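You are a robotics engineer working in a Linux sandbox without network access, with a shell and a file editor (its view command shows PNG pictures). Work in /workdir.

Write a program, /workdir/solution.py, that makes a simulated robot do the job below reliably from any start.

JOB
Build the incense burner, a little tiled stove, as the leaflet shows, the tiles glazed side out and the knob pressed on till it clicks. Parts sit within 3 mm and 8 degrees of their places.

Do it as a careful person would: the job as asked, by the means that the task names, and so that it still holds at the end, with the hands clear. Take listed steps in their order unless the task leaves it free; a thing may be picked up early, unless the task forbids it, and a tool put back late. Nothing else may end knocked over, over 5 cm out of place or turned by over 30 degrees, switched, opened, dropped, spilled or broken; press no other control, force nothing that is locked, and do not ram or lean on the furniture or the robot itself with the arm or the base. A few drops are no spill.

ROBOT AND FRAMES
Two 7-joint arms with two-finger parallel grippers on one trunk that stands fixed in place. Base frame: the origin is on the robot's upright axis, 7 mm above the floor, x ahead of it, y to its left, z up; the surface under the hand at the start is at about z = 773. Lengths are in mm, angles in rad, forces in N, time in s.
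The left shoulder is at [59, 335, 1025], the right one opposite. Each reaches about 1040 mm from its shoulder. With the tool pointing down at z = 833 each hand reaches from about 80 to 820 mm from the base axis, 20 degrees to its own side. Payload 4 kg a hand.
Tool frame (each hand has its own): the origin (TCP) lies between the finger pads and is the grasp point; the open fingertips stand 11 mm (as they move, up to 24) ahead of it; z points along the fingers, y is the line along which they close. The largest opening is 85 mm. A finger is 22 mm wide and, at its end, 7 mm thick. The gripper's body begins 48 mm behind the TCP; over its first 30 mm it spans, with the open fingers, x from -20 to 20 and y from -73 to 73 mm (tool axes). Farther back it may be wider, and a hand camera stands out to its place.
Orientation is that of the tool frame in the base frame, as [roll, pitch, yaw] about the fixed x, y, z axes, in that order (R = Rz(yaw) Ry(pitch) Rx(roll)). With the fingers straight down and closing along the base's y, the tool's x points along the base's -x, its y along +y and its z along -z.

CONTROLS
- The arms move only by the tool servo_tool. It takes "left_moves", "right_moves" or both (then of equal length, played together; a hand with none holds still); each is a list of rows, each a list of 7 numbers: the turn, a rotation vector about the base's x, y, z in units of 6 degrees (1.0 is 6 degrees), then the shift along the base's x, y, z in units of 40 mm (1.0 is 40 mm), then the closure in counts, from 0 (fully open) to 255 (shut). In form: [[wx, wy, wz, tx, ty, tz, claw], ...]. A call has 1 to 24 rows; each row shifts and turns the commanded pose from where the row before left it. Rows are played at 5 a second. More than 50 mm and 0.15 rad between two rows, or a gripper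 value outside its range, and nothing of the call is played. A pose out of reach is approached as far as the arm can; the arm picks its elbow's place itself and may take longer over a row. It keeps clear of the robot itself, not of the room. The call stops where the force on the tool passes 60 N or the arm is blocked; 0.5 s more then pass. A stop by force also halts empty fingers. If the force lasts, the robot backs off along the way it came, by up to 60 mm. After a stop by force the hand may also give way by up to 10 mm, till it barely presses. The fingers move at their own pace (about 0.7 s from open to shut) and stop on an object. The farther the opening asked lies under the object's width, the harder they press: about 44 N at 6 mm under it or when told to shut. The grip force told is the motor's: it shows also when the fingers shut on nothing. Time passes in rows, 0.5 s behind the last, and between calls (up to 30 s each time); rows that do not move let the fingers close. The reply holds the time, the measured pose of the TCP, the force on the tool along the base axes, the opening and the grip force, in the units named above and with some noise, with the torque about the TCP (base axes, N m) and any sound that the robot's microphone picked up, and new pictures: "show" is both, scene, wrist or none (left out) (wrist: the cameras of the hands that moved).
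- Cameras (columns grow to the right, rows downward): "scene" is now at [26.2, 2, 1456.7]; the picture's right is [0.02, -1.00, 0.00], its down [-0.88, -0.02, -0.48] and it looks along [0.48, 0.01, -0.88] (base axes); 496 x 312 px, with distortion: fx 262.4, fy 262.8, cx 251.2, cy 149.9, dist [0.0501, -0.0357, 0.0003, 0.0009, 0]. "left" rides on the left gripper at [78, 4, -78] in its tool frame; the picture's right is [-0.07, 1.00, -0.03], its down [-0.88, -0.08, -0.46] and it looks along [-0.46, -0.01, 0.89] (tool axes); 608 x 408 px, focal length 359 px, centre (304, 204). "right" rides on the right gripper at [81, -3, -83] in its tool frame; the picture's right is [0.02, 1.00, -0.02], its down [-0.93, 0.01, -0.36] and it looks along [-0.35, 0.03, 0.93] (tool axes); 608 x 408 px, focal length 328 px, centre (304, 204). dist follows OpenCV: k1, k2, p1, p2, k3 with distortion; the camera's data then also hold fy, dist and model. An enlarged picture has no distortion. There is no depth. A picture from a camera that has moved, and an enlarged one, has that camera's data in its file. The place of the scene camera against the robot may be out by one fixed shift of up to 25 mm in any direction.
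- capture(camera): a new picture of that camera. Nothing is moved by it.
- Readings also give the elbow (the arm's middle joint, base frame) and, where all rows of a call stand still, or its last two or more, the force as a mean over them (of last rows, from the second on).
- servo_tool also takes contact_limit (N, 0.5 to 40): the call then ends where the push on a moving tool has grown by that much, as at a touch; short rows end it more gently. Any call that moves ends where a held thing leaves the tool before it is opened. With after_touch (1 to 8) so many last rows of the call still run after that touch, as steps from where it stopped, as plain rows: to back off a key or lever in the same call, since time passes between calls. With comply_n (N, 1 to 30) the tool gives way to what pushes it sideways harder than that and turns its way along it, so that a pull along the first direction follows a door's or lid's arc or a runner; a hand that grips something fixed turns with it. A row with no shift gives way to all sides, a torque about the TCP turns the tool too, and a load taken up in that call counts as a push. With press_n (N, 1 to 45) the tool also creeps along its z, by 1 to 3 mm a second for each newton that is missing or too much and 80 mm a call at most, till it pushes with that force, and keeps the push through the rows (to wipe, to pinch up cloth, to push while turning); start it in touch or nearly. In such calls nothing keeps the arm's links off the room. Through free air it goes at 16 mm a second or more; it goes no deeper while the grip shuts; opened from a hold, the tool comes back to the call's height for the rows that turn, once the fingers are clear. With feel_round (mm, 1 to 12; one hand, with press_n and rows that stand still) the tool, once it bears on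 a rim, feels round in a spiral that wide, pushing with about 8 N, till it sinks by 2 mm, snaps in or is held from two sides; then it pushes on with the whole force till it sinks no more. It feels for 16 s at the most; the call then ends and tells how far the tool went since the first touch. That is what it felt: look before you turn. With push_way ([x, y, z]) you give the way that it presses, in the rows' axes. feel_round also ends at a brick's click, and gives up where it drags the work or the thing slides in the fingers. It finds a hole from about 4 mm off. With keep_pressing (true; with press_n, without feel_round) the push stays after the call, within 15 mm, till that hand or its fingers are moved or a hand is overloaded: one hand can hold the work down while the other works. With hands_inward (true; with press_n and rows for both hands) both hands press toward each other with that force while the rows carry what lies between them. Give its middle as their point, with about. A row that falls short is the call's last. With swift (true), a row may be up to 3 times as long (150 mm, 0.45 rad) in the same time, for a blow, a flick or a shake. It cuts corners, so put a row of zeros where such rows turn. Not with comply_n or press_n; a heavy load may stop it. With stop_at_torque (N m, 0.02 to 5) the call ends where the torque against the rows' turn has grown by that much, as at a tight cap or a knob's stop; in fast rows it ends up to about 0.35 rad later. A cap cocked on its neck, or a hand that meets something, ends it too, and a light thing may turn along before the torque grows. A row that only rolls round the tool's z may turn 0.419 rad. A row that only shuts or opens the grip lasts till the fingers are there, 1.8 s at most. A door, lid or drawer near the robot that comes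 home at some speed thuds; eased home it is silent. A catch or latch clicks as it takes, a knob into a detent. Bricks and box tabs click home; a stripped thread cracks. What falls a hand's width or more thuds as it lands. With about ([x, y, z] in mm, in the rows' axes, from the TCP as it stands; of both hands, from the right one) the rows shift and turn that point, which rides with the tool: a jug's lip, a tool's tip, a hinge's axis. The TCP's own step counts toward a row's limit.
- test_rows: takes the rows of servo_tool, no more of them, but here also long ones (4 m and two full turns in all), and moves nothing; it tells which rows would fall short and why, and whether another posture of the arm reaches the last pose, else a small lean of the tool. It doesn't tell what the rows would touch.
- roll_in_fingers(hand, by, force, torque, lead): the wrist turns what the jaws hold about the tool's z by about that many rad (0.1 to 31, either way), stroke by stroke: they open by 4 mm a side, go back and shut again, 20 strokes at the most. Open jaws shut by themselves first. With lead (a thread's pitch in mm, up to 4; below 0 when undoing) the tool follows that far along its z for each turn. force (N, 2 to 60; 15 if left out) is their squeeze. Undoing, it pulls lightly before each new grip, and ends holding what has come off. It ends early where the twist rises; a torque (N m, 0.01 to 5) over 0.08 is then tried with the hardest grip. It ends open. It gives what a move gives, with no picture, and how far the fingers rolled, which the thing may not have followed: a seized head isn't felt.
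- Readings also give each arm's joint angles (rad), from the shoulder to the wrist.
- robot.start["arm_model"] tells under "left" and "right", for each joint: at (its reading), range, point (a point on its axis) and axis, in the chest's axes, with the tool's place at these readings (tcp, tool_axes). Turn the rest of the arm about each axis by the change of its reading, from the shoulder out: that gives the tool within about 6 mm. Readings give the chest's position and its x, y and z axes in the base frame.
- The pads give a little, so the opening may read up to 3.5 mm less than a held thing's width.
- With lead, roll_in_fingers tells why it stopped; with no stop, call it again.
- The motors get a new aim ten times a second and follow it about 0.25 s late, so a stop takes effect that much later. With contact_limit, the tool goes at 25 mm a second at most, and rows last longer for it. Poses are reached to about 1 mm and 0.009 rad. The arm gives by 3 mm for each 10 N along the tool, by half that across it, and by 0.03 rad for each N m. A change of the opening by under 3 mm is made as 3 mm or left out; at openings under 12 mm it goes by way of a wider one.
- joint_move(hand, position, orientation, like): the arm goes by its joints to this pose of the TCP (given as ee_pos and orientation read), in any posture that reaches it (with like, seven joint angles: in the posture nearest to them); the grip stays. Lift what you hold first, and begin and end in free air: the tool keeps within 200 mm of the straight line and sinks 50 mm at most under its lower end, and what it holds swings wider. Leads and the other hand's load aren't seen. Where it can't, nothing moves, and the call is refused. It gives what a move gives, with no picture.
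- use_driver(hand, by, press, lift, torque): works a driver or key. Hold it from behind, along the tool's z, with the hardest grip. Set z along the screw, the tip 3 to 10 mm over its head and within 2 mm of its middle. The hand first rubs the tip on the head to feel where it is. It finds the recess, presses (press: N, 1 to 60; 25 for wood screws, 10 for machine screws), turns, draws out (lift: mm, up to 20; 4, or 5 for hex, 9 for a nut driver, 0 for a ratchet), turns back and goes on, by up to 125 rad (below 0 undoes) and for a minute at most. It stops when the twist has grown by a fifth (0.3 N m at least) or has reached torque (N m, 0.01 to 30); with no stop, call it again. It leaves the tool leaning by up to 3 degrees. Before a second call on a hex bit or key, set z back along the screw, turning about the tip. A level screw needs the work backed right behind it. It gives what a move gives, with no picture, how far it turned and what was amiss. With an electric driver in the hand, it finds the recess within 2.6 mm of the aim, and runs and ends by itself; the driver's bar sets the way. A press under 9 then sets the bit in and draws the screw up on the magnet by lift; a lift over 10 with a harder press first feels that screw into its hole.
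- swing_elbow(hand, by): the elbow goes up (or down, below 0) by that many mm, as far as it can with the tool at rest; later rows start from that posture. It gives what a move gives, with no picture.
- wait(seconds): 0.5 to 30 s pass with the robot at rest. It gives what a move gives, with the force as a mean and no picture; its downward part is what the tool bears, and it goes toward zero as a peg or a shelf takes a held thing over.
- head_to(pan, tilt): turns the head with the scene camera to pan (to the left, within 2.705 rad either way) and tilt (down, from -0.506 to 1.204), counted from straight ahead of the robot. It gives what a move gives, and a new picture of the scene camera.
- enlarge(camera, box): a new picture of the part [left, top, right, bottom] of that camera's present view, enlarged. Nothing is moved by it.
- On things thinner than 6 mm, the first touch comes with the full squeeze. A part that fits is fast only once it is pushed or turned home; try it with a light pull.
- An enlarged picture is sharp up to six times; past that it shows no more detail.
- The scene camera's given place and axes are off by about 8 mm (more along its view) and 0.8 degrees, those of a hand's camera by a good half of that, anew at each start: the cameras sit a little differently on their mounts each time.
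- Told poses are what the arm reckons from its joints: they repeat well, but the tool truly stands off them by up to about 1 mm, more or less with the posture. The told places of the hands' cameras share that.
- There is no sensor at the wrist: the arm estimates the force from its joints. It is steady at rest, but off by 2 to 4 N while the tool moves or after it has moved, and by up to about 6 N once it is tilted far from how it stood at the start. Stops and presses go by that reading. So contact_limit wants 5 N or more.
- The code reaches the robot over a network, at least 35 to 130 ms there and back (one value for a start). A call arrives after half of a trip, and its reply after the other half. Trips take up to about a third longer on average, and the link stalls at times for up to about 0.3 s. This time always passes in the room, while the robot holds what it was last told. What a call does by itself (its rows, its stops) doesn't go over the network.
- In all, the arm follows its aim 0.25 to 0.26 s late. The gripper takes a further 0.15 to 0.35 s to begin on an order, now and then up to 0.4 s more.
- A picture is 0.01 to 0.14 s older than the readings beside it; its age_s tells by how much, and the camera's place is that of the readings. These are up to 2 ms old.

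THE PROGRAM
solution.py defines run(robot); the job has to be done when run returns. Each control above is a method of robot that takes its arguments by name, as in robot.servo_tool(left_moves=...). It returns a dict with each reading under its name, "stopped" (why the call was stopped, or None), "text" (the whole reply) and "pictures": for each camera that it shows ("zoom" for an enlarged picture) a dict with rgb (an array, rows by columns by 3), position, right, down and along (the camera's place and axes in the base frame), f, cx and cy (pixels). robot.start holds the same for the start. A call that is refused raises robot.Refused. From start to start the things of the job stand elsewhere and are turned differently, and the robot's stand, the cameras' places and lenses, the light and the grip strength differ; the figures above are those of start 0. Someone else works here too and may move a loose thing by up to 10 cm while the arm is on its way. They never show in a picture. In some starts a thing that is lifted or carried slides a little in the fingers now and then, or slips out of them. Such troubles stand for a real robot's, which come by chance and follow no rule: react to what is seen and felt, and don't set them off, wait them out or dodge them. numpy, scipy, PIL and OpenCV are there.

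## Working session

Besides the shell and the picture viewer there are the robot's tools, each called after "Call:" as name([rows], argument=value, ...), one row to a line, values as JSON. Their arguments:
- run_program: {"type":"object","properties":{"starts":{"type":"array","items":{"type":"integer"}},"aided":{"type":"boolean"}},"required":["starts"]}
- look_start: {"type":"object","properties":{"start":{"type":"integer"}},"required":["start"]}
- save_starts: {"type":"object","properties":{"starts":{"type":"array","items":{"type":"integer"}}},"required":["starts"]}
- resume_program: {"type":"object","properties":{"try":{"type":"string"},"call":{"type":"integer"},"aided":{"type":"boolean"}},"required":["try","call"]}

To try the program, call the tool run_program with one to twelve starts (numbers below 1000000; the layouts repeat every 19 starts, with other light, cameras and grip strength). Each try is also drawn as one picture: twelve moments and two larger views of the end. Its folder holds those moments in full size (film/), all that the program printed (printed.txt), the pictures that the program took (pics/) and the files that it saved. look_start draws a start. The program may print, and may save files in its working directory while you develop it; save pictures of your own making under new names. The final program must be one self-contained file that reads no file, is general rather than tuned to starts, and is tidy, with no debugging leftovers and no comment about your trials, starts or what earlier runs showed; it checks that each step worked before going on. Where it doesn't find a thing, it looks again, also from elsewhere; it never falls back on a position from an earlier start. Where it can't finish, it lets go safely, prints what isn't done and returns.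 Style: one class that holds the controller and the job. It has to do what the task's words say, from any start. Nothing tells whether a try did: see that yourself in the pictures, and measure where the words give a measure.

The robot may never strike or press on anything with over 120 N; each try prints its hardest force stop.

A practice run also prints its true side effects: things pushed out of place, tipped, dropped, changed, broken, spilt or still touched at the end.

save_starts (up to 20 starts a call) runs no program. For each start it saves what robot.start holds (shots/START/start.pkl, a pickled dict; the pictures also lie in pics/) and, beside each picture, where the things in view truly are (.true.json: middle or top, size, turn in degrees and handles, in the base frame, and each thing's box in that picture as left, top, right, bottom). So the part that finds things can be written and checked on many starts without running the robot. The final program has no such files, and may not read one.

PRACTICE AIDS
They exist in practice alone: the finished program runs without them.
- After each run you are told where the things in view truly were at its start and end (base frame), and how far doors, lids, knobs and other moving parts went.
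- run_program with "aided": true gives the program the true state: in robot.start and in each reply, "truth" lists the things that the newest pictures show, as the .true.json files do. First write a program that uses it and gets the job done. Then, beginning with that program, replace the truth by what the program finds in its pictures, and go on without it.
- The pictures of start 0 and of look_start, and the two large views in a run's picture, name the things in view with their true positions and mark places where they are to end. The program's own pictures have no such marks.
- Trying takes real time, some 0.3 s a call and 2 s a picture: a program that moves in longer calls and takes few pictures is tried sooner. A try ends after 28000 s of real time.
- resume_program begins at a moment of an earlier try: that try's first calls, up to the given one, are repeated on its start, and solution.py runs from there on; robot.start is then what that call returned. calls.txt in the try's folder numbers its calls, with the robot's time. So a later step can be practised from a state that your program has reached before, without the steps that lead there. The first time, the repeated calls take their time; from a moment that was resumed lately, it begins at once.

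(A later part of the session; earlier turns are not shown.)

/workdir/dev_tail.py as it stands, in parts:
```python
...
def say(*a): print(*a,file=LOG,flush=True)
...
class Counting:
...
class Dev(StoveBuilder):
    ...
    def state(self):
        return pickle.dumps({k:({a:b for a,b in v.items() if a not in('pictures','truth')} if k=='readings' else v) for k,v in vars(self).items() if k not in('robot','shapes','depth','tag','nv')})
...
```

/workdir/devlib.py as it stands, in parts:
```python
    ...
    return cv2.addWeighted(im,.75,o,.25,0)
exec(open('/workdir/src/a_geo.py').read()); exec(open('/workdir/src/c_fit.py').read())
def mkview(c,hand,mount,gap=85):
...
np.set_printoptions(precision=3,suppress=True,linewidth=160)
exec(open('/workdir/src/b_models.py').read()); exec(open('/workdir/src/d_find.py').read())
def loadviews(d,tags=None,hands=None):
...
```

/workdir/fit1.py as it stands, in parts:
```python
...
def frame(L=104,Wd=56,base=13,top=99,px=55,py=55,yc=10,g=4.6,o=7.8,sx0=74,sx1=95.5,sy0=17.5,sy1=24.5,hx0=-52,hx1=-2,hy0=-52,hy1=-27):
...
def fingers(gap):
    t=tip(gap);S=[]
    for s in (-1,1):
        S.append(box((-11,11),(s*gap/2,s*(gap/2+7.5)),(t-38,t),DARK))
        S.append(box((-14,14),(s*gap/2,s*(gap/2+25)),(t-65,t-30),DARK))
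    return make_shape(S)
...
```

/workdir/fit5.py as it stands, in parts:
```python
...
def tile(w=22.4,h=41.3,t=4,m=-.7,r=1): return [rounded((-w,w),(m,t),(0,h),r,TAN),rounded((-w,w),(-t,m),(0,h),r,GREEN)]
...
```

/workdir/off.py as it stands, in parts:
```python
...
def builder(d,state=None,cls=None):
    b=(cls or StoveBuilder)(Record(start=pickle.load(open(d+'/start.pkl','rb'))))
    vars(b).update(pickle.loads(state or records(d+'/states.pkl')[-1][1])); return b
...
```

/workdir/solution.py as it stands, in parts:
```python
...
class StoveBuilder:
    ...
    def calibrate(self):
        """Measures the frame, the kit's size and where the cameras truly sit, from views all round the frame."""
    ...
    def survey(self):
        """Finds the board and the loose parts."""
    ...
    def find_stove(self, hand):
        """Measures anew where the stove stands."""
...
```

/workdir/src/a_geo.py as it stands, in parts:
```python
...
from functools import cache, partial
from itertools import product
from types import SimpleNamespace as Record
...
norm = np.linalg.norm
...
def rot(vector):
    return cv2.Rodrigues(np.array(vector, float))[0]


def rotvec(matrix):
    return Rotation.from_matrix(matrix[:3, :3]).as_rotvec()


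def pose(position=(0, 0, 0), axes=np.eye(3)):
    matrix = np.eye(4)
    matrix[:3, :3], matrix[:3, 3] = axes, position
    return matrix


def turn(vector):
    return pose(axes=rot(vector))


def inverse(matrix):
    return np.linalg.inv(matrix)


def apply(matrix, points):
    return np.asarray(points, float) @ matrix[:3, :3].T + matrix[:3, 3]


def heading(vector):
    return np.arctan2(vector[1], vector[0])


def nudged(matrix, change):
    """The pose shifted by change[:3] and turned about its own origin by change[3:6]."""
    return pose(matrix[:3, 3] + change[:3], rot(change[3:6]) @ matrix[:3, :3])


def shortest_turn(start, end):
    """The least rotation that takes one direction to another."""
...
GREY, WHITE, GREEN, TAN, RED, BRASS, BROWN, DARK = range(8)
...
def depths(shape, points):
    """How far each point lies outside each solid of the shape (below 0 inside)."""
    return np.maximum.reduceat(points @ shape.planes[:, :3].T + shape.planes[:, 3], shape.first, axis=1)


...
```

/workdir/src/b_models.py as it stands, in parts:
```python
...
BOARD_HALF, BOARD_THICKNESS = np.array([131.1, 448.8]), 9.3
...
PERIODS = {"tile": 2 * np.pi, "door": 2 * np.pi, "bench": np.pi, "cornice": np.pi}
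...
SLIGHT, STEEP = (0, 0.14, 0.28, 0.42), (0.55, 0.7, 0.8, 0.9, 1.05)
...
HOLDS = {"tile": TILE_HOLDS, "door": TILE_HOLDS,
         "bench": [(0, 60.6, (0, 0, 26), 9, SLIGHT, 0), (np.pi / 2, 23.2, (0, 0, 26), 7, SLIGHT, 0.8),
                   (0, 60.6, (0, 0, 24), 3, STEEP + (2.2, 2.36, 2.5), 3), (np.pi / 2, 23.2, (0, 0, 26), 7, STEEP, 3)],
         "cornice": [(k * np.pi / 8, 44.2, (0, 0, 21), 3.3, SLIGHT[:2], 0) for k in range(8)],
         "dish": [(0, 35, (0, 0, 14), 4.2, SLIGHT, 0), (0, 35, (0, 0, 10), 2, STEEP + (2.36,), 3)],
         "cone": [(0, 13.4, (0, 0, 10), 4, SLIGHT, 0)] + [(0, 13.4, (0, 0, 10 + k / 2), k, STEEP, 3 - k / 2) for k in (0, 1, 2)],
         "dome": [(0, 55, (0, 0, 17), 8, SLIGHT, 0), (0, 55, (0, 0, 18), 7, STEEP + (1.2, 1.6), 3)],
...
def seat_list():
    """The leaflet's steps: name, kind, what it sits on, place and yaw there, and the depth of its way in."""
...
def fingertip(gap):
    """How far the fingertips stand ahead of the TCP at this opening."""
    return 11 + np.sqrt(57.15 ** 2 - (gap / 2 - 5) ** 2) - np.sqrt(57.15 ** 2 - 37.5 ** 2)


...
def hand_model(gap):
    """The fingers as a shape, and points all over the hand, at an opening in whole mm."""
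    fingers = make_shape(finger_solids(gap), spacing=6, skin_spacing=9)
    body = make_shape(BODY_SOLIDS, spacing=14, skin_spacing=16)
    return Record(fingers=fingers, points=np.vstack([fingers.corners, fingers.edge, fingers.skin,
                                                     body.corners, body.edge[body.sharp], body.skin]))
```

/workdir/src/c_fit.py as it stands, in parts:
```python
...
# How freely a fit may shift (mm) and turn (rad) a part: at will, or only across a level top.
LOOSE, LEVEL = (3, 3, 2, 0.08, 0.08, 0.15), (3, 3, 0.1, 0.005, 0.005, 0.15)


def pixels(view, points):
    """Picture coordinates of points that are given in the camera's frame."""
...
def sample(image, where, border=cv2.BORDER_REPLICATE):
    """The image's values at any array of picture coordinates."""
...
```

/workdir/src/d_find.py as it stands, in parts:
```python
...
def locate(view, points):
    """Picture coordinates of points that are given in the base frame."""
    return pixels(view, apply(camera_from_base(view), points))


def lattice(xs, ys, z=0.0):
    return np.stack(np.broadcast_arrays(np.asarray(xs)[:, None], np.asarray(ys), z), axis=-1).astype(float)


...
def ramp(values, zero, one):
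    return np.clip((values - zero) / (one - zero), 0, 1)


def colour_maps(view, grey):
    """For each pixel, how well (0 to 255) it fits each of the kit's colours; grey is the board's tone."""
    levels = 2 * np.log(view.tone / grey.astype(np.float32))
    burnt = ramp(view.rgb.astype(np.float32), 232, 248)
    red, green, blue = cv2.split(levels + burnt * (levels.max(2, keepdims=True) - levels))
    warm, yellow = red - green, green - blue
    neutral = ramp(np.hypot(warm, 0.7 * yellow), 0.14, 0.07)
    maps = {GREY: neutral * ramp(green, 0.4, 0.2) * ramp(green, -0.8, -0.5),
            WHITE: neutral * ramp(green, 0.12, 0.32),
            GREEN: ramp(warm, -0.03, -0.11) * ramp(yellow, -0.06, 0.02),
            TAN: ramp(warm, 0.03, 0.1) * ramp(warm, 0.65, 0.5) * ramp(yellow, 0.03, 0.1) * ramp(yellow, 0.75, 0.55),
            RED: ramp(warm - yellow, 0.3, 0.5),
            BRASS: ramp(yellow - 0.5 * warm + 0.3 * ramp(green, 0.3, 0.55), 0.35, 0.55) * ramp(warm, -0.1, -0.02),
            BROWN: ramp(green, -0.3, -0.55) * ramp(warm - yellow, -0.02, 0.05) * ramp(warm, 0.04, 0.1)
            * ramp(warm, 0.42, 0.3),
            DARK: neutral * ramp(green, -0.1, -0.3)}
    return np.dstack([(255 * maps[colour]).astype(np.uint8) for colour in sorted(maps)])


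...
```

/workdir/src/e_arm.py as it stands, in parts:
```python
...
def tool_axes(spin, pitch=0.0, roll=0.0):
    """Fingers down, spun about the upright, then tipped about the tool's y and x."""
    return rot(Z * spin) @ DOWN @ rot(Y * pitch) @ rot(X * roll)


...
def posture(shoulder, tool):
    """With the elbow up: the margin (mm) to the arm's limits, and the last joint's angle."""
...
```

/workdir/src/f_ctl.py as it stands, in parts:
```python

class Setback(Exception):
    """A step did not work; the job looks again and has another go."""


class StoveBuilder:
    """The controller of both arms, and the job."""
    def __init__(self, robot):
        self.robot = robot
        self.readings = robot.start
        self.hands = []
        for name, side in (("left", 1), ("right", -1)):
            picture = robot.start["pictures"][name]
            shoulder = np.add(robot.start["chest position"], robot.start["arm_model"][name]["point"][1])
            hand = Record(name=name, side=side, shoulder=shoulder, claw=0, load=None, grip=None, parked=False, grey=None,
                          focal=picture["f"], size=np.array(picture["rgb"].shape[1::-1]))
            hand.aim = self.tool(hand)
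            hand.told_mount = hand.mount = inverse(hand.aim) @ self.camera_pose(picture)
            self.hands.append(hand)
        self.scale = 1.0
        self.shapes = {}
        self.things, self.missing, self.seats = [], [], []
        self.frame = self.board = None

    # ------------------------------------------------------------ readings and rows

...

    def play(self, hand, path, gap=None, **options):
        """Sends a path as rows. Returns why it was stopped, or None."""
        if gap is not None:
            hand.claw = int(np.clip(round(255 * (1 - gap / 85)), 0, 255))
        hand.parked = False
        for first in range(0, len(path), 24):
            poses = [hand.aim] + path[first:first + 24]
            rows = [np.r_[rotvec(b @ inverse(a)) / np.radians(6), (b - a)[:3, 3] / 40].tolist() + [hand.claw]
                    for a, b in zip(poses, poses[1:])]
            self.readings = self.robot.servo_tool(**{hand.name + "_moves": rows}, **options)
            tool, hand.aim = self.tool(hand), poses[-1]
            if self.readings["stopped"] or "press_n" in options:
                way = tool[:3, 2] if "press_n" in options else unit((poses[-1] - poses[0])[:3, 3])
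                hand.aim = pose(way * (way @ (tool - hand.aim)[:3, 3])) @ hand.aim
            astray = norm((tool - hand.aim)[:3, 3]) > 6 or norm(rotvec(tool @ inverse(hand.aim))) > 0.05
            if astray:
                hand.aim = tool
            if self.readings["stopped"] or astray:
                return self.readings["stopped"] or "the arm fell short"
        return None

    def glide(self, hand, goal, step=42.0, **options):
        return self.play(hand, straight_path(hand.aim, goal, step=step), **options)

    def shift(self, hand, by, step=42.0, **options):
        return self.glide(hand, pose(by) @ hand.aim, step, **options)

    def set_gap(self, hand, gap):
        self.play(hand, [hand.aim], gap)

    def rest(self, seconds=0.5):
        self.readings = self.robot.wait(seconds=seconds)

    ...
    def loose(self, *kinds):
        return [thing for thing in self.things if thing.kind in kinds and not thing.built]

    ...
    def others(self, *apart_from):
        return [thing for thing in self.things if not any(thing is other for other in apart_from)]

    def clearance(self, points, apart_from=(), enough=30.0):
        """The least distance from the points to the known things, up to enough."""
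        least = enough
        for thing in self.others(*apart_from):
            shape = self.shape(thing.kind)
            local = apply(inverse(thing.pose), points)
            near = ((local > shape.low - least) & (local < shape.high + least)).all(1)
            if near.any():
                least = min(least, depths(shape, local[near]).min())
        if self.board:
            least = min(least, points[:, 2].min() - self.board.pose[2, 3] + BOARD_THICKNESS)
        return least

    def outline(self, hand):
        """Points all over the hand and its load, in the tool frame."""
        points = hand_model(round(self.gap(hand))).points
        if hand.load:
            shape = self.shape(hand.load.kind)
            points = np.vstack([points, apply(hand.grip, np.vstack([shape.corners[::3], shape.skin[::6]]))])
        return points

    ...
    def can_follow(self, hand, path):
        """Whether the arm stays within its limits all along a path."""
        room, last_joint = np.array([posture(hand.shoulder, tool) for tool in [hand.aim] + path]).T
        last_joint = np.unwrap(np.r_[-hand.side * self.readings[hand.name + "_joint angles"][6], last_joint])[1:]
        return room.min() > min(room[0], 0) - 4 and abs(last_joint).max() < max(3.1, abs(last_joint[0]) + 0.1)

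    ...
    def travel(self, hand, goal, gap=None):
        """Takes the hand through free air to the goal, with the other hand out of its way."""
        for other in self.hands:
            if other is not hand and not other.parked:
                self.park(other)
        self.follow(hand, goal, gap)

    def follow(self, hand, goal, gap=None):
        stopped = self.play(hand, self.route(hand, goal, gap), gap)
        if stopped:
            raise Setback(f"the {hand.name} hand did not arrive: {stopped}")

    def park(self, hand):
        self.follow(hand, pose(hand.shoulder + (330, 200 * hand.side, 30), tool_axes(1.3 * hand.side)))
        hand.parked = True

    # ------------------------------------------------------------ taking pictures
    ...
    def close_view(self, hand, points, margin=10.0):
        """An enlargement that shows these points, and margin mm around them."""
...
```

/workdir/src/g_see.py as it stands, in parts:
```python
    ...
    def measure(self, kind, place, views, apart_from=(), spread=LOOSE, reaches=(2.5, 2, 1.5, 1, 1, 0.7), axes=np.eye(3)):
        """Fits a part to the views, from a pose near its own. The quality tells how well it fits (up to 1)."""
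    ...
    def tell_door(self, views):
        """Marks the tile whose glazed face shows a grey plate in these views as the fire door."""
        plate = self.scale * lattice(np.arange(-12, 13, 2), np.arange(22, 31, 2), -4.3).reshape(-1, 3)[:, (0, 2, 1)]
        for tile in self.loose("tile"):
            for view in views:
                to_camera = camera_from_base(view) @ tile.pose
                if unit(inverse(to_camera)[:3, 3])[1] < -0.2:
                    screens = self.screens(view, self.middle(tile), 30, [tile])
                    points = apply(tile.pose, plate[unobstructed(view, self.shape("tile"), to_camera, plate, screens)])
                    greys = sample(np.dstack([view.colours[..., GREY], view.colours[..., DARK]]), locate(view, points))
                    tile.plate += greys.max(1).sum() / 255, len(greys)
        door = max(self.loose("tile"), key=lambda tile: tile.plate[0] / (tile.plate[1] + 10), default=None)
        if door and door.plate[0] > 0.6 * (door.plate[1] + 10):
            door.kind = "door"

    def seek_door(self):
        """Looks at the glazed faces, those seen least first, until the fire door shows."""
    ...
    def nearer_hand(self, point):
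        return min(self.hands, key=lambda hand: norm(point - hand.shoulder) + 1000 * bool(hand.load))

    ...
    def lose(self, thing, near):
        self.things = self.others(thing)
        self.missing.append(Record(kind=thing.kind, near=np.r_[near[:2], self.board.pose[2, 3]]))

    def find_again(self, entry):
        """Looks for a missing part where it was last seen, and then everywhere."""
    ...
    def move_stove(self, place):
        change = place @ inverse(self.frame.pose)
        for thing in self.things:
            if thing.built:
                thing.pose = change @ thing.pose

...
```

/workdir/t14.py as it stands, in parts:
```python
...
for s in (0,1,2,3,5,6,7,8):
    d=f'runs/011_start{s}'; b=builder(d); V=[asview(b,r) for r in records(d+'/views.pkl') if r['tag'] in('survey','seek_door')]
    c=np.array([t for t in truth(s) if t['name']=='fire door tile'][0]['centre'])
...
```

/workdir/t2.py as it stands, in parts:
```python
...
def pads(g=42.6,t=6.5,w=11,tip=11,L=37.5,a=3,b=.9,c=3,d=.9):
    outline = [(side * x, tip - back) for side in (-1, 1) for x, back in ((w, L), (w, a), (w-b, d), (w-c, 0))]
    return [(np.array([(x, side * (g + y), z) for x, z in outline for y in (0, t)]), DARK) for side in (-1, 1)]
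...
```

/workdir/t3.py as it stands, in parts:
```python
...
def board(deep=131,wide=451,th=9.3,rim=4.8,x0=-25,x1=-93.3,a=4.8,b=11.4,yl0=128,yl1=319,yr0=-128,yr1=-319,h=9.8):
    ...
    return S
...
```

```bash
cd /workdir && python - <<'E'
def sub(p,a,b):
    s=open(p).read(); assert s.count(a)>=1,(p,a); open(p,'w').write(s.replace(a,b))
sub('src/d_find.py',"DARK: neutral * ramp(green, -0.1, -0.3)}","DARK: ramp(np.hypot(warm, yellow), 0.24, 0.15) * ramp(yellow - warm, 0.25, 0.12) * ramp(green, -0.1, -0.3)}")
sub('src/g_see.py',"""                    greys = sample(np.dstack([view.colours[..., GREY], view.colours[..., DARK]]), locate(view, points))
                    tile.plate += greys.max(1).sum() / 255, len(greys)
""","""                    tile.plate += sample(view.colours[..., DARK].copy(), locate(view, points)).sum() / 255, len(points)
""")
sub('src/g_see.py',"door.plate[0] > 0.6 * (door.plate[1] + 10)","door.plate[0] > 0.5 * (door.plate[1] + 20)")
sub('src/g_see.py',"shows a grey plate","shows a dark plate")
sub('src/f_ctl.py','''    def clearance(self, points, apart_from=(), enough=30.0):
        """The least distance from the points to the known things, up to enough."""
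        least = enough
        for thing in self.others(*apart_from):
            shape = self.shape(thing.kind)
            local = apply(inverse(thing.pose), points)
            near = ((local > shape.low - least) & (local < shape.high + least)).all(1)
            if near.any():
                least = min(least, depths(shape, local[near]).min())
        if self.board:
            least = min(least, points[:, 2].min() - self.board.pose[2, 3] + BOARD_THICKNESS)
        return least
''','''    def distances(self, points, apart_from=(), enough=30.0):
        """How far the points stay from the table and from each thing near them, up to enough."""
        found = [points[:, 2].min() - self.board.pose[2, 3] + BOARD_THICKNESS if self.board else enough]
        low, high = points.min(0), points.max(0)
        for thing in self.others(*apart_from):
            shape, middle = self.shape(thing.kind), self.middle(thing)
            if norm(middle - middle.clip(low, high)) < shape.radius + enough:
                local = apply(inverse(thing.pose), points)
                near = ((local > shape.low - enough) & (local < shape.high + enough)).all(1)
                if near.any():
                    found.append(depths(shape, local[near]).min())
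        return np.minimum(found, enough)

    def clearance(self, points, apart_from=()):
        return self.distances(points, apart_from).min()
''')
sub('src/f_ctl.py','''            if other is not hand and not other.parked:
                self.park(other)
''','''            if self.wound_up(hand, 1.7) if other is hand else not other.parked:
                self.park(other)
''')
sub('src/f_ctl.py','''    def park(self, hand):
        self.follow(hand, pose(hand.shoulder + (330, 200 * hand.side, 30), tool_axes(1.3 * hand.side)))
        hand.parked = True
''','''    def wound_up(self, hand, limit):
        return max(abs(self.joints(hand)[[2, 4]])) > limit or self.joints(hand)[5] < 0

    def park(self, hand):
        """Takes the hand out to its own side, and there unwinds the arm if it needs it."""
        place = pose(hand.shoulder + (330, 200 * hand.side, 30), tool_axes(1.3 * hand.side))
        self.follow(hand, place)
        if self.wound_up(hand, 1.2):
            self.readings = self.robot.joint_move(hand=hand.name, position=place[:3, 3].tolist(),
                                                  orientation=Rotation.from_matrix(place[:3, :3]).as_euler("xyz").tolist(),
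                                                  like=[-0.55 * hand.side, 0.2, 0, 1.6, 0, 1.3, 2.4])
            hand.aim = self.tool(hand)
        hand.parked = True
''')
sub('src/f_ctl.py','''-hand.side * self.readings[hand.name + "_joint angles"][6]''','''-hand.side * self.joints(hand)[6]''')
sub('src/f_ctl.py','''    def play(self''','''    def joints(self, hand):
        return np.array(self.readings[hand.name + "_joint angles"])

    def holds(self, hand, width):
        return -4.5 < self.gap(hand) - width < 3 and self.readings[hand.name + "_grip_force"] > 5

    def mind_load(self, hand):
        """Notes it if the load has left the fingers."""
        if hand.load and not self.holds(hand, hand.width):
            part, hand.load = hand.load, None
            self.lose(part, self.tool(hand)[:3, 3])
            raise Setback(f"the {part.kind} slipped from the {hand.name} hand")

    def play(self''')
sub('src/f_ctl.py','''                hand.aim = tool
            if self.readings''','''                hand.aim = tool
            self.mind_load(hand)
            if self.readings''')
sub('src/f_ctl.py','''    def set_gap(''','''    def settle(self, hand, goal, tolerance=0.3, **options):
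        """Goes to a near goal, and corrects until the readings agree with it."""
        for _ in range(4):
            hand.aim = self.tool(hand)
            error = nudged(pose(), np.r_[(goal - hand.aim)[:3, 3], rotvec(goal @ inverse(hand.aim))])
            if norm(error[:3, 3] * (1, 1, 0.4)) < tolerance and norm(rotvec(error)) < tolerance / 50:
                return
            if self.glide(hand, goal, 12, **options):
                raise Setback(f"something is in the {hand.name} hand's way")

    def set_gap(''')
sub('src/f_ctl.py','''            error = nudged(pose(), np.r_[(goal - hand.aim)[:3, 3], rotvec(goal @ inverse(hand.aim))])
            if norm(error[:3, 3] * (1, 1, 0.4)) < tolerance and norm(rotvec(error)) < tolerance / 50:
''','''            if max(norm((goal - hand.aim)[:3, 3] * (1, 1, 0.4)), 50 * norm(rotvec(goal @ inverse(hand.aim)))) < tolerance:
''')
sub('src/f_ctl.py','''claw=0, load=None, grip=None, parked=False, grey=None,
                          focal''','''claw=0, load=None, grip=None, width=0.0, parked=False,
                          grey=None, focal''')
E
cat > src/h_plan.py <<'E'

    # ------------------------------------------------------------ choosing how to move a part

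    def levelled(self, kind, place):
        """The pose with a barely measurable tilt taken out, and a round part spun till its y is level."""
        shape, axes = self.shape(kind), place[:3, :3]
        if kind not in PERIODS:
            axes = rot(Z * heading(axes[:, 2])) @ rot(Y * np.arccos(np.clip(axes[2, 2], -1, 1)))
        up = max(np.vstack([axes.T, -axes.T]), key=lambda axis: axis[2])
        if norm(up[:2]) * shape.radius < 2:
            axes = shortest_turn(up, Z) @ axes
        return pose(apply(place, shape.middle), axes) @ pose(-shape.middle)

    def grasps(self, kind):
        """The ways to hold a part, as tool poses in its own frame, the best liked first."""
        grasps = []
        for spin, width, point, inset, pitches, cost in HOLDS[kind]:
            spins = np.arange(spin, spin + PERIODS.get(kind, np.pi) - 0.1, np.pi)
            for spin, pitch in product(spins, np.unique(np.outer((-1, 1), pitches))):
                axes, span = tool_axes(spin, pitch), width * self.scale
                local = pose(self.scale * np.array(point) + axes[:, 2] * (inset * self.scale - fingertip(span)), axes)
                grasps.append(Record(local=local, width=span, cost=cost + 2 * abs(pitch) * (cost < 1)))
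        return sorted(grasps, key=lambda grasp: grasp.cost)

    def strain(self, hand, tool, lift, most_lean):
        """A cost for leaning, most of all off the board, and for nearing the arm's limits up to lift mm higher."""
        lean = np.arccos(np.clip(-tool[2, 2], -1, 1))
        if lean > most_lean:
            return np.inf
        rooms, last_joints = np.array([posture(hand.shoulder, pose(Z * up) @ tool) for up in (0, lift)]).T
        if rooms.min() < 0 or abs(last_joints).max() > 2.85:
            return np.inf
        beyond = abs(apply(inverse(self.board.pose) @ tool, [(0, 0, 0), -100 * Z])[:, :2]) - self.scale * BOARD_HALF
        overhang = max(0, norm(beyond[1].clip(0)) - norm(beyond[0].clip(0)))
        return 2 * lean ** 2 + overhang / 25 + 2 * ramp(rooms.min(), 25, 0) + 2 * ramp(abs(last_joints).max(), 2.2, 2.85)

    def stance(self, hand, part, place, grasp, lift, most_lean, budget=np.inf):
        """The best tool pose and finger opening for this grasp on a part at this place, if any is within the budget."""
        spins = np.arange(0, 2 * np.pi - 0.1, PERIODS.get(part.kind, np.pi / 12))
        places = [place @ turn(Z * spin) for spin in spins]
        strains = [self.strain(hand, spun @ grasp.local, lift, most_lean) for spun in places]
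        best = None
        for strain, spun in sorted(zip(strains, places), key=lambda pair: pair[0]):
            tool = spun @ grasp.local
            for margin, cost in ((6, strain), (4, strain + 0.5), (2.5, strain + 1.5)):
                cost += 3 * abs(tool[2, 1])
                if cost < budget:
                    gap = round(grasp.width + 2 * margin)
                    rooms = self.distances(apply(tool, hand_model(gap).points), [part], 8)
                    cost += (4 / rooms - 0.5).sum() if rooms.min() > 0.3 else np.inf
                if cost < budget:
                    best, budget = Record(cost=cost, place=spun, tool=tool, gap=gap), cost
        return best

    def plan(self, parts, seat, lying=None):
        """The cheapest way to bring one of the parts to a seat in one grasp, or None.

        With lying, the part is taken to lie there instead of where it is.
        """
        best, budget, goal = None, 40.0, self.seat_pose(seat)
        for grasp, hand in product(self.grasps(parts[0].kind), self.hands):
            cost = grasp.cost + 0.3 * (hand is self.nearer_hand(goal[:3, 3]) and len(parts) > 1)
            end = cost < budget and self.stance(hand, parts[0], goal, grasp, seat.depth + 30, seat.lean, budget - cost)
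            for part in parts if end else ():
                start = self.stance(hand, part, part.pose if lying is None else lying, grasp, LIFT, 1.1,
                                    budget - cost - end.cost)
                if start:
                    budget = cost + end.cost + start.cost
                    best = Record(hand=hand, part=part, grasp=grasp, start=start, seat=seat, cost=budget)
        return best

    def seat_pose(self, seat):
        return self.base_of(seat).pose @ seat.local

    def base_of(self, seat):
        return next(thing for thing in self.things if thing.kind == seat.base)

    def spots(self, part, near, up=Z):
        """Free places on the board, as seats, where a part can be stood with this side up; the nearest first."""
        shape = self.shape(part.kind)
        steps = np.linspace(-1, 1, 15) * (shape.radius + 15)
        disc = lattice(steps, steps, 6).reshape(-1, 3)
        disc = disc[norm(disc[:, :2], axis=1) <= steps[-1]]
        points = lattice(*(np.arange(-half, half, 28) for half in self.scale * BOARD_HALF - shape.radius - 15)).reshape(-1, 3)
        for point in sorted(points, key=lambda point: norm(apply(self.board.pose, point) - near) - point[0] / 2):
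            if self.clearance(apply(self.board.pose, point + disc), [part]) > 5:
                for yaw in np.arange(0, PERIODS.get(part.kind, 1) if up[2] == 1 else 2 * np.pi, np.pi / 2):
                    local = pose(point - Z * (shape.corners @ up).min(), rot(Z * yaw) @ shortest_turn(up, Z))
                    yield Record(name="free spot", base="board", local=local, depth=0.0, lean=1.1)

    def detour(self, parts, seat):
        """A plan that stands a part where it can be taken to its seat, or else turns it nearer to upright."""
        for part in sorted(parts, key=lambda part: -part.pose[2, 2]):
            near = (self.middle(part) + self.frame.pose[:3, 3]) / 2
            for up in [Z] + [side for side in (X, -X, Y) if part.pose[2, 2] < -0.3]:
                plans = []
                for spot in islice(self.spots(part, near, up), 60):
                    onward = self.plan([part], seat, self.seat_pose(spot)) if up is Z else Record(cost=0)
                    plan = onward and self.plan([part], spot)
                    if plan:
                        plan.cost += onward.cost + 0.1 * len(plans)
                        plans.append(plan)
                    if len(plans) == 8:
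                        break
                if plans:
                    return min(plans, key=lambda plan: plan.cost)
        raise Setback(f"no hand can take the {parts[0].kind} as it lies")
E
cat > src/i_job.py <<'E'

    # ------------------------------------------------------------ taking a part and putting it down

    def corners(self, kind, place):
        return apply(place, self.shape(kind).corners)

    def pick(self, plan):
        """Looks at the part from close by, takes it and lifts it."""
        hand, part, grasp = plan.hand, plan.part, plan.grasp
        self.travel(hand, plan.start.tool @ pose(-LIFT * Z), min(plan.start.gap + 25, 85))
        self.set_gap(hand, plan.start.gap)
        views = [self.close_view(hand, self.corners(part.kind, part.pose), 15)]
        fit = self.measure(part.kind, plan.start.place, views, [part], RESTING)
        if fit.quality < 0.42 or norm(fit.values[:3]) > 4:
            self.lose(part, self.middle(part))
            raise Setback(f"the {part.kind} is not where it was")
        part.pose = fit.pose
        goal = part.pose @ grasp.local
        self.settle(hand, goal @ pose(-20 * Z), 3, contact_limit=8)
        self.settle(hand, goal, 0.6, contact_limit=8)
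        self.set_gap(hand, grasp.width - 4 if part.kind == "cone" else 0)
        if not self.holds(hand, grasp.width):
            self.let_go(hand, plan.start.gap, LIFT)
            self.lose(part, self.middle(part))
            raise Setback(f"the fingers missed the {part.kind}")
        grip = inverse(self.tool(hand)) @ part.pose
        grip[1, 3] = inverse(grasp.local)[1, 3]
        hand.load, hand.grip, hand.width = part, grip, grasp.width
        self.shift(hand, LIFT * Z, 15)

    def let_go(self, hand, gap, rise):
        if hand.load:
            hand.load.pose = self.levelled(hand.load.kind, self.tool(hand) @ hand.grip)
        hand.load = None
        self.set_gap(hand, gap)
        self.shift(hand, rise * Z, 15)

    def sight_load(self, hand, view):
        """Measures how the load sits in the fingers, where it may have slid."""
        part = hand.load
        fit = self.measure(part.kind, view.tool @ hand.grip, [view], [part], HELD, (1.5, 1, 0.7, 0.5), view.tool[:3, :3])
        if fit.quality < 0.3:
            raise Setback(f"the {part.kind} does not show in the fingers")
        hand.grip = inverse(view.tool) @ fit.pose

    def sight_base(self, base, view):
        """Measures the thing that takes the load."""
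        fit = self.measure(base.kind, base.pose, [view], [base], LEVEL)
        if fit.share < 0.4:
            self.stove_in_doubt = True
            raise Setback(f"the {base.kind} is not where it was")
        if base is self.frame:
            self.move_stove(fit.pose)
        base.pose = fit.pose

    def aim_load(self, hand, seat):
        grasp = Record(local=inverse(hand.grip), width=hand.width)
        end = self.stance(hand, hand.load, self.seat_pose(seat), grasp, seat.depth + 30, seat.lean + 0.1)
        if not end:
            raise Setback(f"the {hand.load.kind} cannot go to the {seat.name} as it is held")
        return end

    def put(self, hand, seat):
        """Lines the load up with a seat by sight, lowers it in by touch and lets go."""
        part, base, end = hand.load, self.base_of(seat), self.aim_load(hand, seat)
        local = inverse(base.pose) @ end.place

        def above(height, aside=(0, 0)):
            tool = base.pose @ local @ inverse(hand.grip)
            return pose(rot(Z * heading(tool[:3, 0])) @ np.r_[aside, height]) @ tool

        def height():
            return (self.tool(hand) - above(0))[2, 3]

        def sight():
            self.rest()
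            points = np.vstack([self.corners(part.kind, tool @ hand.grip) for tool in (self.tool(hand), above(seat.depth))])
            view = self.close_view(hand, points, 30)
            if base is not self.board:
                self.sight_base(base, view)
            self.sight_load(hand, view)

        self.travel(hand, above(seat.depth + 30))
        sight()
        self.settle(hand, above(seat.depth + 5), 1, contact_limit=8)
        sight()
        start = seat.depth + 2
        for aside in FEELING:
            self.settle(hand, above(start, aside), 0.2)
            self.shift(hand, -(height() + 4) * Z, 2, contact_limit=7)
            if height() < 2 or part.kind == "knob" and height() < seat.depth - 2:
                break
            start = height() + 2
            self.shift(hand, 3 * Z)
        else:
            raise Setback(f"the {part.kind} does not go into the {seat.name}")
        if part.kind == "knob" and base is not self.board:
            self.press_home(hand)
        self.glide(hand, pose(Z * (self.tool(hand) - hand.aim)[2, 3]) @ hand.aim)
        self.let_go(hand, end.gap, max(LIFT, seat.depth))
        return base.pose @ local

    def press_home(self, hand):
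        for force in (15, 28, 42):
            self.play(hand, [hand.aim] * 10, press_n=force, push_way=[0, 0, -1])
            if "click" in self.readings["text"]:
                return

    def check(self, hand, part, place):
        """Whether the part shows in its place."""
        self.rest()
        views = [self.close_view(hand, self.corners(part.kind, place), 15)]
        fit = self.measure(part.kind, place, views, [part], RESTING)
        return fit.quality > 0.2

    # ------------------------------------------------------------ the job

    def fill(self, seat):
        """Brings a part one move nearer to this seat."""
        if seat.kind == "door":
            self.seek_door()
        for entry in self.missing:
            if entry.near is not None or entry.kind == seat.kind and not self.loose(seat.kind):
                self.find_again(entry)
        parts = self.loose(seat.kind)
        if not parts:
            raise Setback(f"no {seat.kind} is in sight")
        for part in parts:
            part.pose = self.levelled(part.kind, part.pose)
        plan = self.plan(parts, seat) or self.detour(parts, seat)
        self.pick(plan)
        place = self.put(plan.hand, plan.seat)
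        if plan.seat is seat and self.check(plan.hand, plan.part, place):
            plan.part.pose, plan.part.built, seat.done = place, True, True
E
python - <<'E'
def sub(p,a,b):
    s=open(p).read(); assert s.count(a)>=1,(p,a); open(p,'w').write(s.replace(a,b))
sub('src/a_geo.py','import product','import islice, product')
sub('src/c_fit.py','''0.005, 0.005, 0.15)
''','''0.005, 0.005, 0.15)
# The same for a part that has been measured before, and, in the tool's axes, for one between the pads.
RESTING, HELD = (2, 2, 0.2, 0.004, 0.004, 0.08), (1.0, 0.5, 0.2, 0.01, 0.004, 0.01)
''')
sub('src/f_ctl.py','''

class Setback''','''

# How high a part is lifted, and the sideways offsets at which a part that will not enter is tried again.
LIFT = 60.0
FEELING = [(0, 0), (0.6, 0), (-0.6, 0), (1.2, 0), (-1.2, 0), (0, 0.9), (0, -0.9), (1.8, 0), (-1.8, 0)]


class Setback''')
E
cat > sub.py <<'E'
def sub(p,a,b):
    s=open(p).read(); assert s.count(a)>=1,(p,a); open(p,'w').write(s.replace(a,b))
E
cat > t15.py <<'E'
from off import *
for s in map(int,sys.argv[1:]):
    b=builder(f'runs/011_start{s}')
    if not b.loose('door'): max(b.loose('tile'),key=lambda t:t.plate[0]).kind='door'
    o=[]
    for name,kind,base,p,yaw,depth in seat_list():
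        seat=Record(name=name,kind=kind,base=base,local=pose(b.scale*np.array(p),rot(Z*yaw)),depth=depth*b.scale,lean=.45,done=False)
        for k in range(3):
            parts=b.loose(kind); t0=time.time()
            for p in parts: p.pose=b.levelled(kind,p.pose)
            try: P=b.plan(parts,seat) or b.detour(parts,seat)
            except Setback as e: o.append(str(e)); break
            o.append('%s%s %s %.1f p%.1f (%.0fs)'%(kind[:4],'' if P.seat is seat else '*',P.hand.name[0],P.cost,np.arccos(-P.grasp.local[2,2]),time.time()-t0))
            P.part.pose=b.seat_pose(P.seat)
            if P.seat is seat: P.part.built=True; break
    print(s,'; '.join(o).replace(' p0.0','').replace(' (0s)',''),flush=True)
E
python t15.py 0 1 2 3 > tmp/o1 2>&1 & python t15.py 5 6 7 8 > tmp/o2 2>&1; wait; cat tmp/o1 tmp/o2
```

```text
Traceback (most recent call last):
  File "/workdir/t15.py", line 11, in <module>
    try: P=b.plan(parts,seat) or b.detour(parts,seat)
           ~~~~~~^^^^^^^^^^^^
  File "<string>", line 1248, in plan
NameError: name 'LIFT' is not defined
Traceback (most recent call last):
  File "/workdir/t15.py", line 11, in <module>
    try: P=b.plan(parts,seat) or b.detour(parts,seat)
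           ~~~~~~^^^^^^^^^^^^
  File "<string>", line 1248, in plan
NameError: name 'LIFT' is not definedTraceback (most recent call last):
  File "<stdin>", line 9, in <module>
  File "<stdin>", line 2, in sub
AssertionError: ('src/f_ctl.py', '\n\nclass Setback')
```

```bash
cd /workdir && python - <<'E'
from sub import sub
sub('src/f_ctl.py','''class Setback''','''# How high a part is lifted, and the sideways offsets at which a part that will not enter is tried again.
LIFT = 60.0
FEELING = [(0, 0), (0.6, 0), (-0.6, 0), (1.2, 0), (-1.2, 0), (0, 0.9), (0, -0.9), (1.8, 0), (-1.8, 0)]


class Setback''')
E
python t15.py 0 1 2 3 > tmp/o1 2>&1 & python t15.py 5 6 7 8 > tmp/o2 2>&1; wait; cat tmp/o1 tmp/o2
```

```text
0 benc r 0.7 p0.1; benc l 0.4 p0.1; door r 0.4; tile r 0.4; tile r 1.2; tile l 0.4; tile l 0.4; tile l 1.1; tile r 0.0; tile r 0.0; tile r 0.2; tile l 0.0; tile l 0.0; tile l 0.0; corn l 0.0; dish l 0.7; no hand can take the cone as it lies; dome r 0.0; knob* r 8.5 p0.9 (13s); knob r 0.4
1 benc r 0.4 p0.1; benc l 0.4 p0.1; door r 0.3; tile r 0.3; tile l 1.2; tile l 0.6; tile l 0.6; tile r 0.9; tile r 0.0; tile r 0.0; tile l 0.3; tile l 0.3; tile l 0.3; tile r 0.0; corn l 0.0; dish r 0.7; no hand can take the cone as it lies; dome r 0.0; knob* l 13.5 p1.1 (21s); knob l 0.4
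2 benc r 0.5 p0.1; benc l 0.4 p0.1; door l 0.3; tile r 0.3; tile l 0.9; tile l 0.3; tile r 0.3; tile r 0.9; tile r 0.0; tile r 0.0; tile l 0.1; tile l 0.0; tile r 0.0; tile l 0.3; corn l 0.0; dish l 0.7; no hand can take the cone as it lies; dome r 0.0; no hand can take the knob as it lies
3 benc r 0.6 p0.1; benc l 0.4 p0.1; door r 0.4; tile r 0.4; tile l 1.3; tile r 0.4; tile r 0.4; tile r 1.0; tile r 0.0; tile r 0.0; tile r 0.4; tile r 0.0; tile r 0.4 p0.1; tile r 1.1 p0.3; corn l 0.0; dish l 0.7; no hand can take the cone as it lies; dome r 0.0; knob* l 8.0 p0.7 (13s); knob l 0.4
5 benc l 1.9 p0.1 (1s); benc r 0.4 p0.1; door r 0.5; tile r 0.5; tile l 1.3; tile r 0.5; tile l 0.8; tile l 1.6; tile r 0.0; tile r 0.0; tile l 0.0; tile l 0.3; tile l 0.3; tile l 0.0; corn l 0.0; dish l 0.7; no hand can take the cone as it lies; dome r 0.0; knob* r 13.9 p1.1 (13s); knob r 0.7
6 benc r 0.4 p0.1; benc l 0.4 p0.1; door l 0.5; tile l 0.6; tile l 0.8; tile r 0.3; tile r 0.3; tile r 0.8; tile l 0.3; tile r 0.4 p0.1; tile r 0.3; tile r 0.0; tile r 0.0; tile l 0.0; corn l 0.0; dish l 0.6; no hand can take the cone as it lies; dome r 0.0; knob* l 7.7 p1.1 (23s); knob r 0.4
7 benc l 0.7 p0.1; benc r 0.4 p0.1; door l 0.5; tile l 0.8; tile r 1.2; tile l 0.8; tile l 0.8; tile l 1.5; tile l 0.3; tile l 0.3; tile r 0.0; tile l 0.3; tile l 0.3; tile l 0.0; corn l 0.0; dish r 1.3 p0.1; no hand can take the cone as it lies; dome r 0.4 p0.1; knob* r 7.8 p0.9 (15s); knob l 0.5
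8 benc r 0.4 p0.1; benc l 1.1 p0.1; door l 0.5; tile r 0.5; tile r 1.2; tile r 0.5; tile r 0.5; tile l 1.6; tile r 0.0; tile r 0.0; tile r 0.0; tile l 0.3; tile r 0.5 p0.1; tile l 1.6 p0.3; corn l 0.0; dish l 2.9 p0.3; no hand can take the cone as it lies; dome r 0.0; no hand can take the knob as it lies
```

```bash
cd /workdir && python - <<'E'
from sub import sub
sub('src/b_models.py','"cone": [(0, 13.4, (0, 0, 10), 4, SLIGHT, 0)]','"cone": [(0, 13.4, (0, 0, 10), 1, SLIGHT, 0)]')
sub('src/f_ctl.py','        self.frame = self.board = None\n','        self.frame = self.board = None\n        self.stove_in_doubt = False\n')
E
cat >> src/i_job.py <<'E'

    def recover(self):
        """After a setback: lifts the hands clear, finds the stove if need be, and stands any load on the board."""
        self.rest()
        for hand in self.hands:
            for _ in range(5):
                if self.clearance(apply(self.tool(hand), self.outline(hand)), [hand.load]) < 15:
                    self.shift(hand, 30 * Z, 15)
        for hand in self.hands:
            if hand.load:
                if self.stove_in_doubt:
                    self.find_stove(hand)
                grasp = Record(local=inverse(hand.grip), width=hand.width)
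                for spot in self.spots(hand.load, self.tool(hand)[:3, 3]):
                    if self.stance(hand, hand.load, self.seat_pose(spot), grasp, 30, spot.lean, 12):
                        self.put(hand, spot)
                        break

    def prepare(self):
        """Gets to know the scene, and lists the seats at the kit's size."""
        if not self.board:
            self.calibrate()
        self.survey()
        self.seats = [Record(name=name, kind=kind, base=base, local=pose(self.scale * np.array(place), rot(Z * yaw)),
                             depth=self.scale * depth, lean=0.45, done=False)
                      for name, kind, base, place, yaw, depth in seat_list()]

    def persist(self, step, done, tries=8):
        """Has goes at a step until it is done."""
        for _ in range(tries):
            try:
                self.recover()
                step()
            except (Setback, self.robot.Refused) as setback:
                print(setback)
            if done():
                return True
        return False

    def build(self):
        if self.persist(self.prepare, lambda: self.seats, 3):
            for seat in self.seats:
                if not self.persist(partial(self.fill, seat), lambda: seat.done):
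                    break
        for hand in self.hands:
            self.persist(partial(self.park, hand), lambda: hand.parked, 3)
        undone = [seat.name for seat in self.seats if not seat.done] if self.seats else ["everything"]
        print("Not done: " + ", ".join(undone) if undone else "The incense burner is built.")


def run(robot):
    StoveBuilder(robot).build()
E
cat > exp.py <<'E'
def run(robot):
    b=Dev(Counting(robot))
    pickle.dump({k:v for k,v in robot.start.items()},open('start.pkl','wb'))
    try: b.build()
    except Exception: say(traceback.format_exc()); print('CRASH',traceback.format_exc()[-300:])
    with open('states.pkl','ab') as o: pickle.dump((b.robot.n,b.state()),o)
E
sed -i 's/tries=8/tries=3/' src/i_job.py
cat > mk.sh <<'E'
cat src/*.py dev_tail.py exp.py > solution.py; python -m py_compile solution.py
E
sh mk.sh
```

```text
(no output)
```

Call:
run_program(starts=[0,4])

```text
start 0: the program ran to its end; ended at 1032 s after 743 calls; force stops 0; side effects: none; picture: runs/012_start0/film.png
truly, at the start (base frame, mm): model stove frame middle [490.0, 16.0, 831.0], turned 161.0 degrees; model bench middle [519.0, 258.0, 798.0], turned -3.0 degrees; model bench middle [590.0, -389.0, 798.0], turned 32.0 degrees; fire door tile middle [395.0, -204.0, 802.0], turned 87.0 degrees; stove tile middle [399.0, 254.0, 802.0], turned 82.0 degrees; stove tile middle [403.0, 315.0, 802.0], turned 71.0 degrees; stove tile middle [399.0, -137.0, 802.0], turned 87.0 degrees; stove tile middle [417.0, 175.0, 802.0], turned 87.0 degrees; stove tile middle [391.0, -270.0, 802.0], turned 87.0 degrees; stove tile middle [485.0, 171.0, 802.0], turned 87.0 degrees; stove tile middle [462.0, 245.0, 802.0], turned 89.0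 degrees; stove tile middle [493.0, 304.0, 802.0], turned 87.0 degrees; stove tile middle [448.0, -136.0, 802.0], turned 78.0 degrees; stove tile middle [464.0, -208.0, 802.0], turned 87.0 degrees; stove tile middle [460.0, -274.0, 802.0], turned 87.0 degrees; stove cornice middle [603.0, 349.0, 794.0], turned 130.0 degrees
truly, at the end (base frame, mm): model stove frame middle [491.0, 16.0, 831.0], turned 161.0 degrees; model bench middle [408.0, 36.0, 809.0], turned -19.0 degrees; stove tile middle [540.0, -11.0, 818.0], turned 71.0 degrees; stove tile middle [505.0, -27.0, 818.0], turned -19.0 degrees; stove tile middle [540.0, -11.0, 859.0], turned 70.0 degrees; stove tile middle [436.0, 26.0, 859.0], turned -110.0 degrees; stove tile middle [504.0, -28.0, 859.0], turned -20.0 degrees; stove tile middle [453.0, -9.0, 859.0], turned -20.0 degrees; stove tile middle [453.0, -9.0, 818.0], turned -20.0 degrees; stove tile middle [471.0, 43.0, 818.0], turned 160.0 degrees; stove tile middle [435.0, 26.0, 818.0], turned -109.0 degrees; stove cornice middle [488.0, 8.0, 886.0], turned -19.0 degrees; incense dish middle [489.0, 8.0, 898.0], turned -35.0 degrees; incense cone middle [599.0, 92.0, 793.0], turned -157.0 degrees; stove dome middle [556.0, -191.0, 810.0], turned -151.0 degrees; dome knob middle [529.0, -414.0, 789.0], turned -10.0 degrees
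the bench is not where it was
the cone does not go into the cone
the cone does not go into the cone
Not done: cone, dome, knob

start 4: the program ran to its end; ended at 667 s after 558 calls; force stops 0; side effects: none; picture: runs/012_start4/film.png
truly, at the start (base frame, mm): model stove frame middle [507.0, 146.0, 840.0], turned -87.0 degrees; model bench middle [340.0, 574.0, 809.0], turned -64.0 degrees; model bench middle [480.0, -196.0, 809.0], turned 1.0 degrees; fire door tile middle [433.0, 311.0, 812.0], turned 94.0 degrees; stove tile middle [387.0, 364.0, 812.0], turned 110.0 degrees; stove tile middle [387.0, 298.0, 812.0], turned 103.0 degrees; stove tile middle [358.0, 436.0, 812.0], turned -86.0 degrees; stove tile middle [372.0, -79.0, 812.0], turned 78.0 degrees; stove tile middle [395.0, -112.0, 812.0], turned 95.0 degrees; stove tile middle [387.0, 3.0, 812.0], turned -86.0 degrees; stove tile middle [429.0, 376.0, 812.0], turned 94.0 degrees; stove tile middle [425.0, 440.0, 812.0], turned 95.0 degrees; stove tile middle [454.0, 7.0, 812.0], turned 94.0 degrees; stove tile middle [458.0, -58.0, 812.0], turned 94.0 degrees; stove tile middle [462.0, -122.0, 812.0], turned 94.0 degrees; stove cornice middle [527.0, 437.0, 804.0], turned 160.0 degrees
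truly, at the end (base frame, mm): model stove frame middle [508.0, 148.0, 840.0], turned -87.0 degrees; model bench middle [511.0, 231.0, 819.0], turned 93.0 degrees; fire door tile middle [488.0, 173.0, 828.0], turned -86.0 degrees; stove tile middle [387.0, 364.0, 812.0], turned 110.0 degrees; stove tile middle [387.0, 298.0, 812.0], turned 103.0 degrees; stove tile middle [516.0, 304.0, 812.0], turned 3.0 degrees; stove tile middle [372.0, -79.0, 812.0], turned 78.0 degrees; stove tile middle [395.0, -112.0, 812.0], turned 95.0 degrees; stove tile middle [491.0, 120.0, 828.0], turned -87.0 degrees; stove tile middle [429.0, 375.0, 812.0], turned 94.0 degrees; stove tile middle [425.0, 440.0, 812.0], turned 95.0 degrees; stove tile middle [454.0, 7.0, 812.0], turned 94.0 degrees; stove tile middle [458.0, -58.0, 812.0], turned 94.0 degrees; stove tile middle [519.0, 95.0, 828.0], turned 3.0 degrees; stove cornice middle [527.0, 437.0, 804.0], turned 160.0 degrees; incense dish middle [538.0, -131.0, 801.0], turned 1.0 degrees
the tile does not go into the lower back right tile
the tile does not go into the free spot
the tile does not go into the free spot
the tile does not go into the free spot
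the tile slipped from the left hand
the left hand did not arrive: stopped in row 3 (left hand): the held thing left the tool; the commanded pose is now the measured one
Not done: lower back right tile, lower back left tile, lower left tile, upper front left tile, upper front right tile, upper right tile, upper back right tile, upper back left tile, upper left tile, cornice, dish, cone, dome, knob
```

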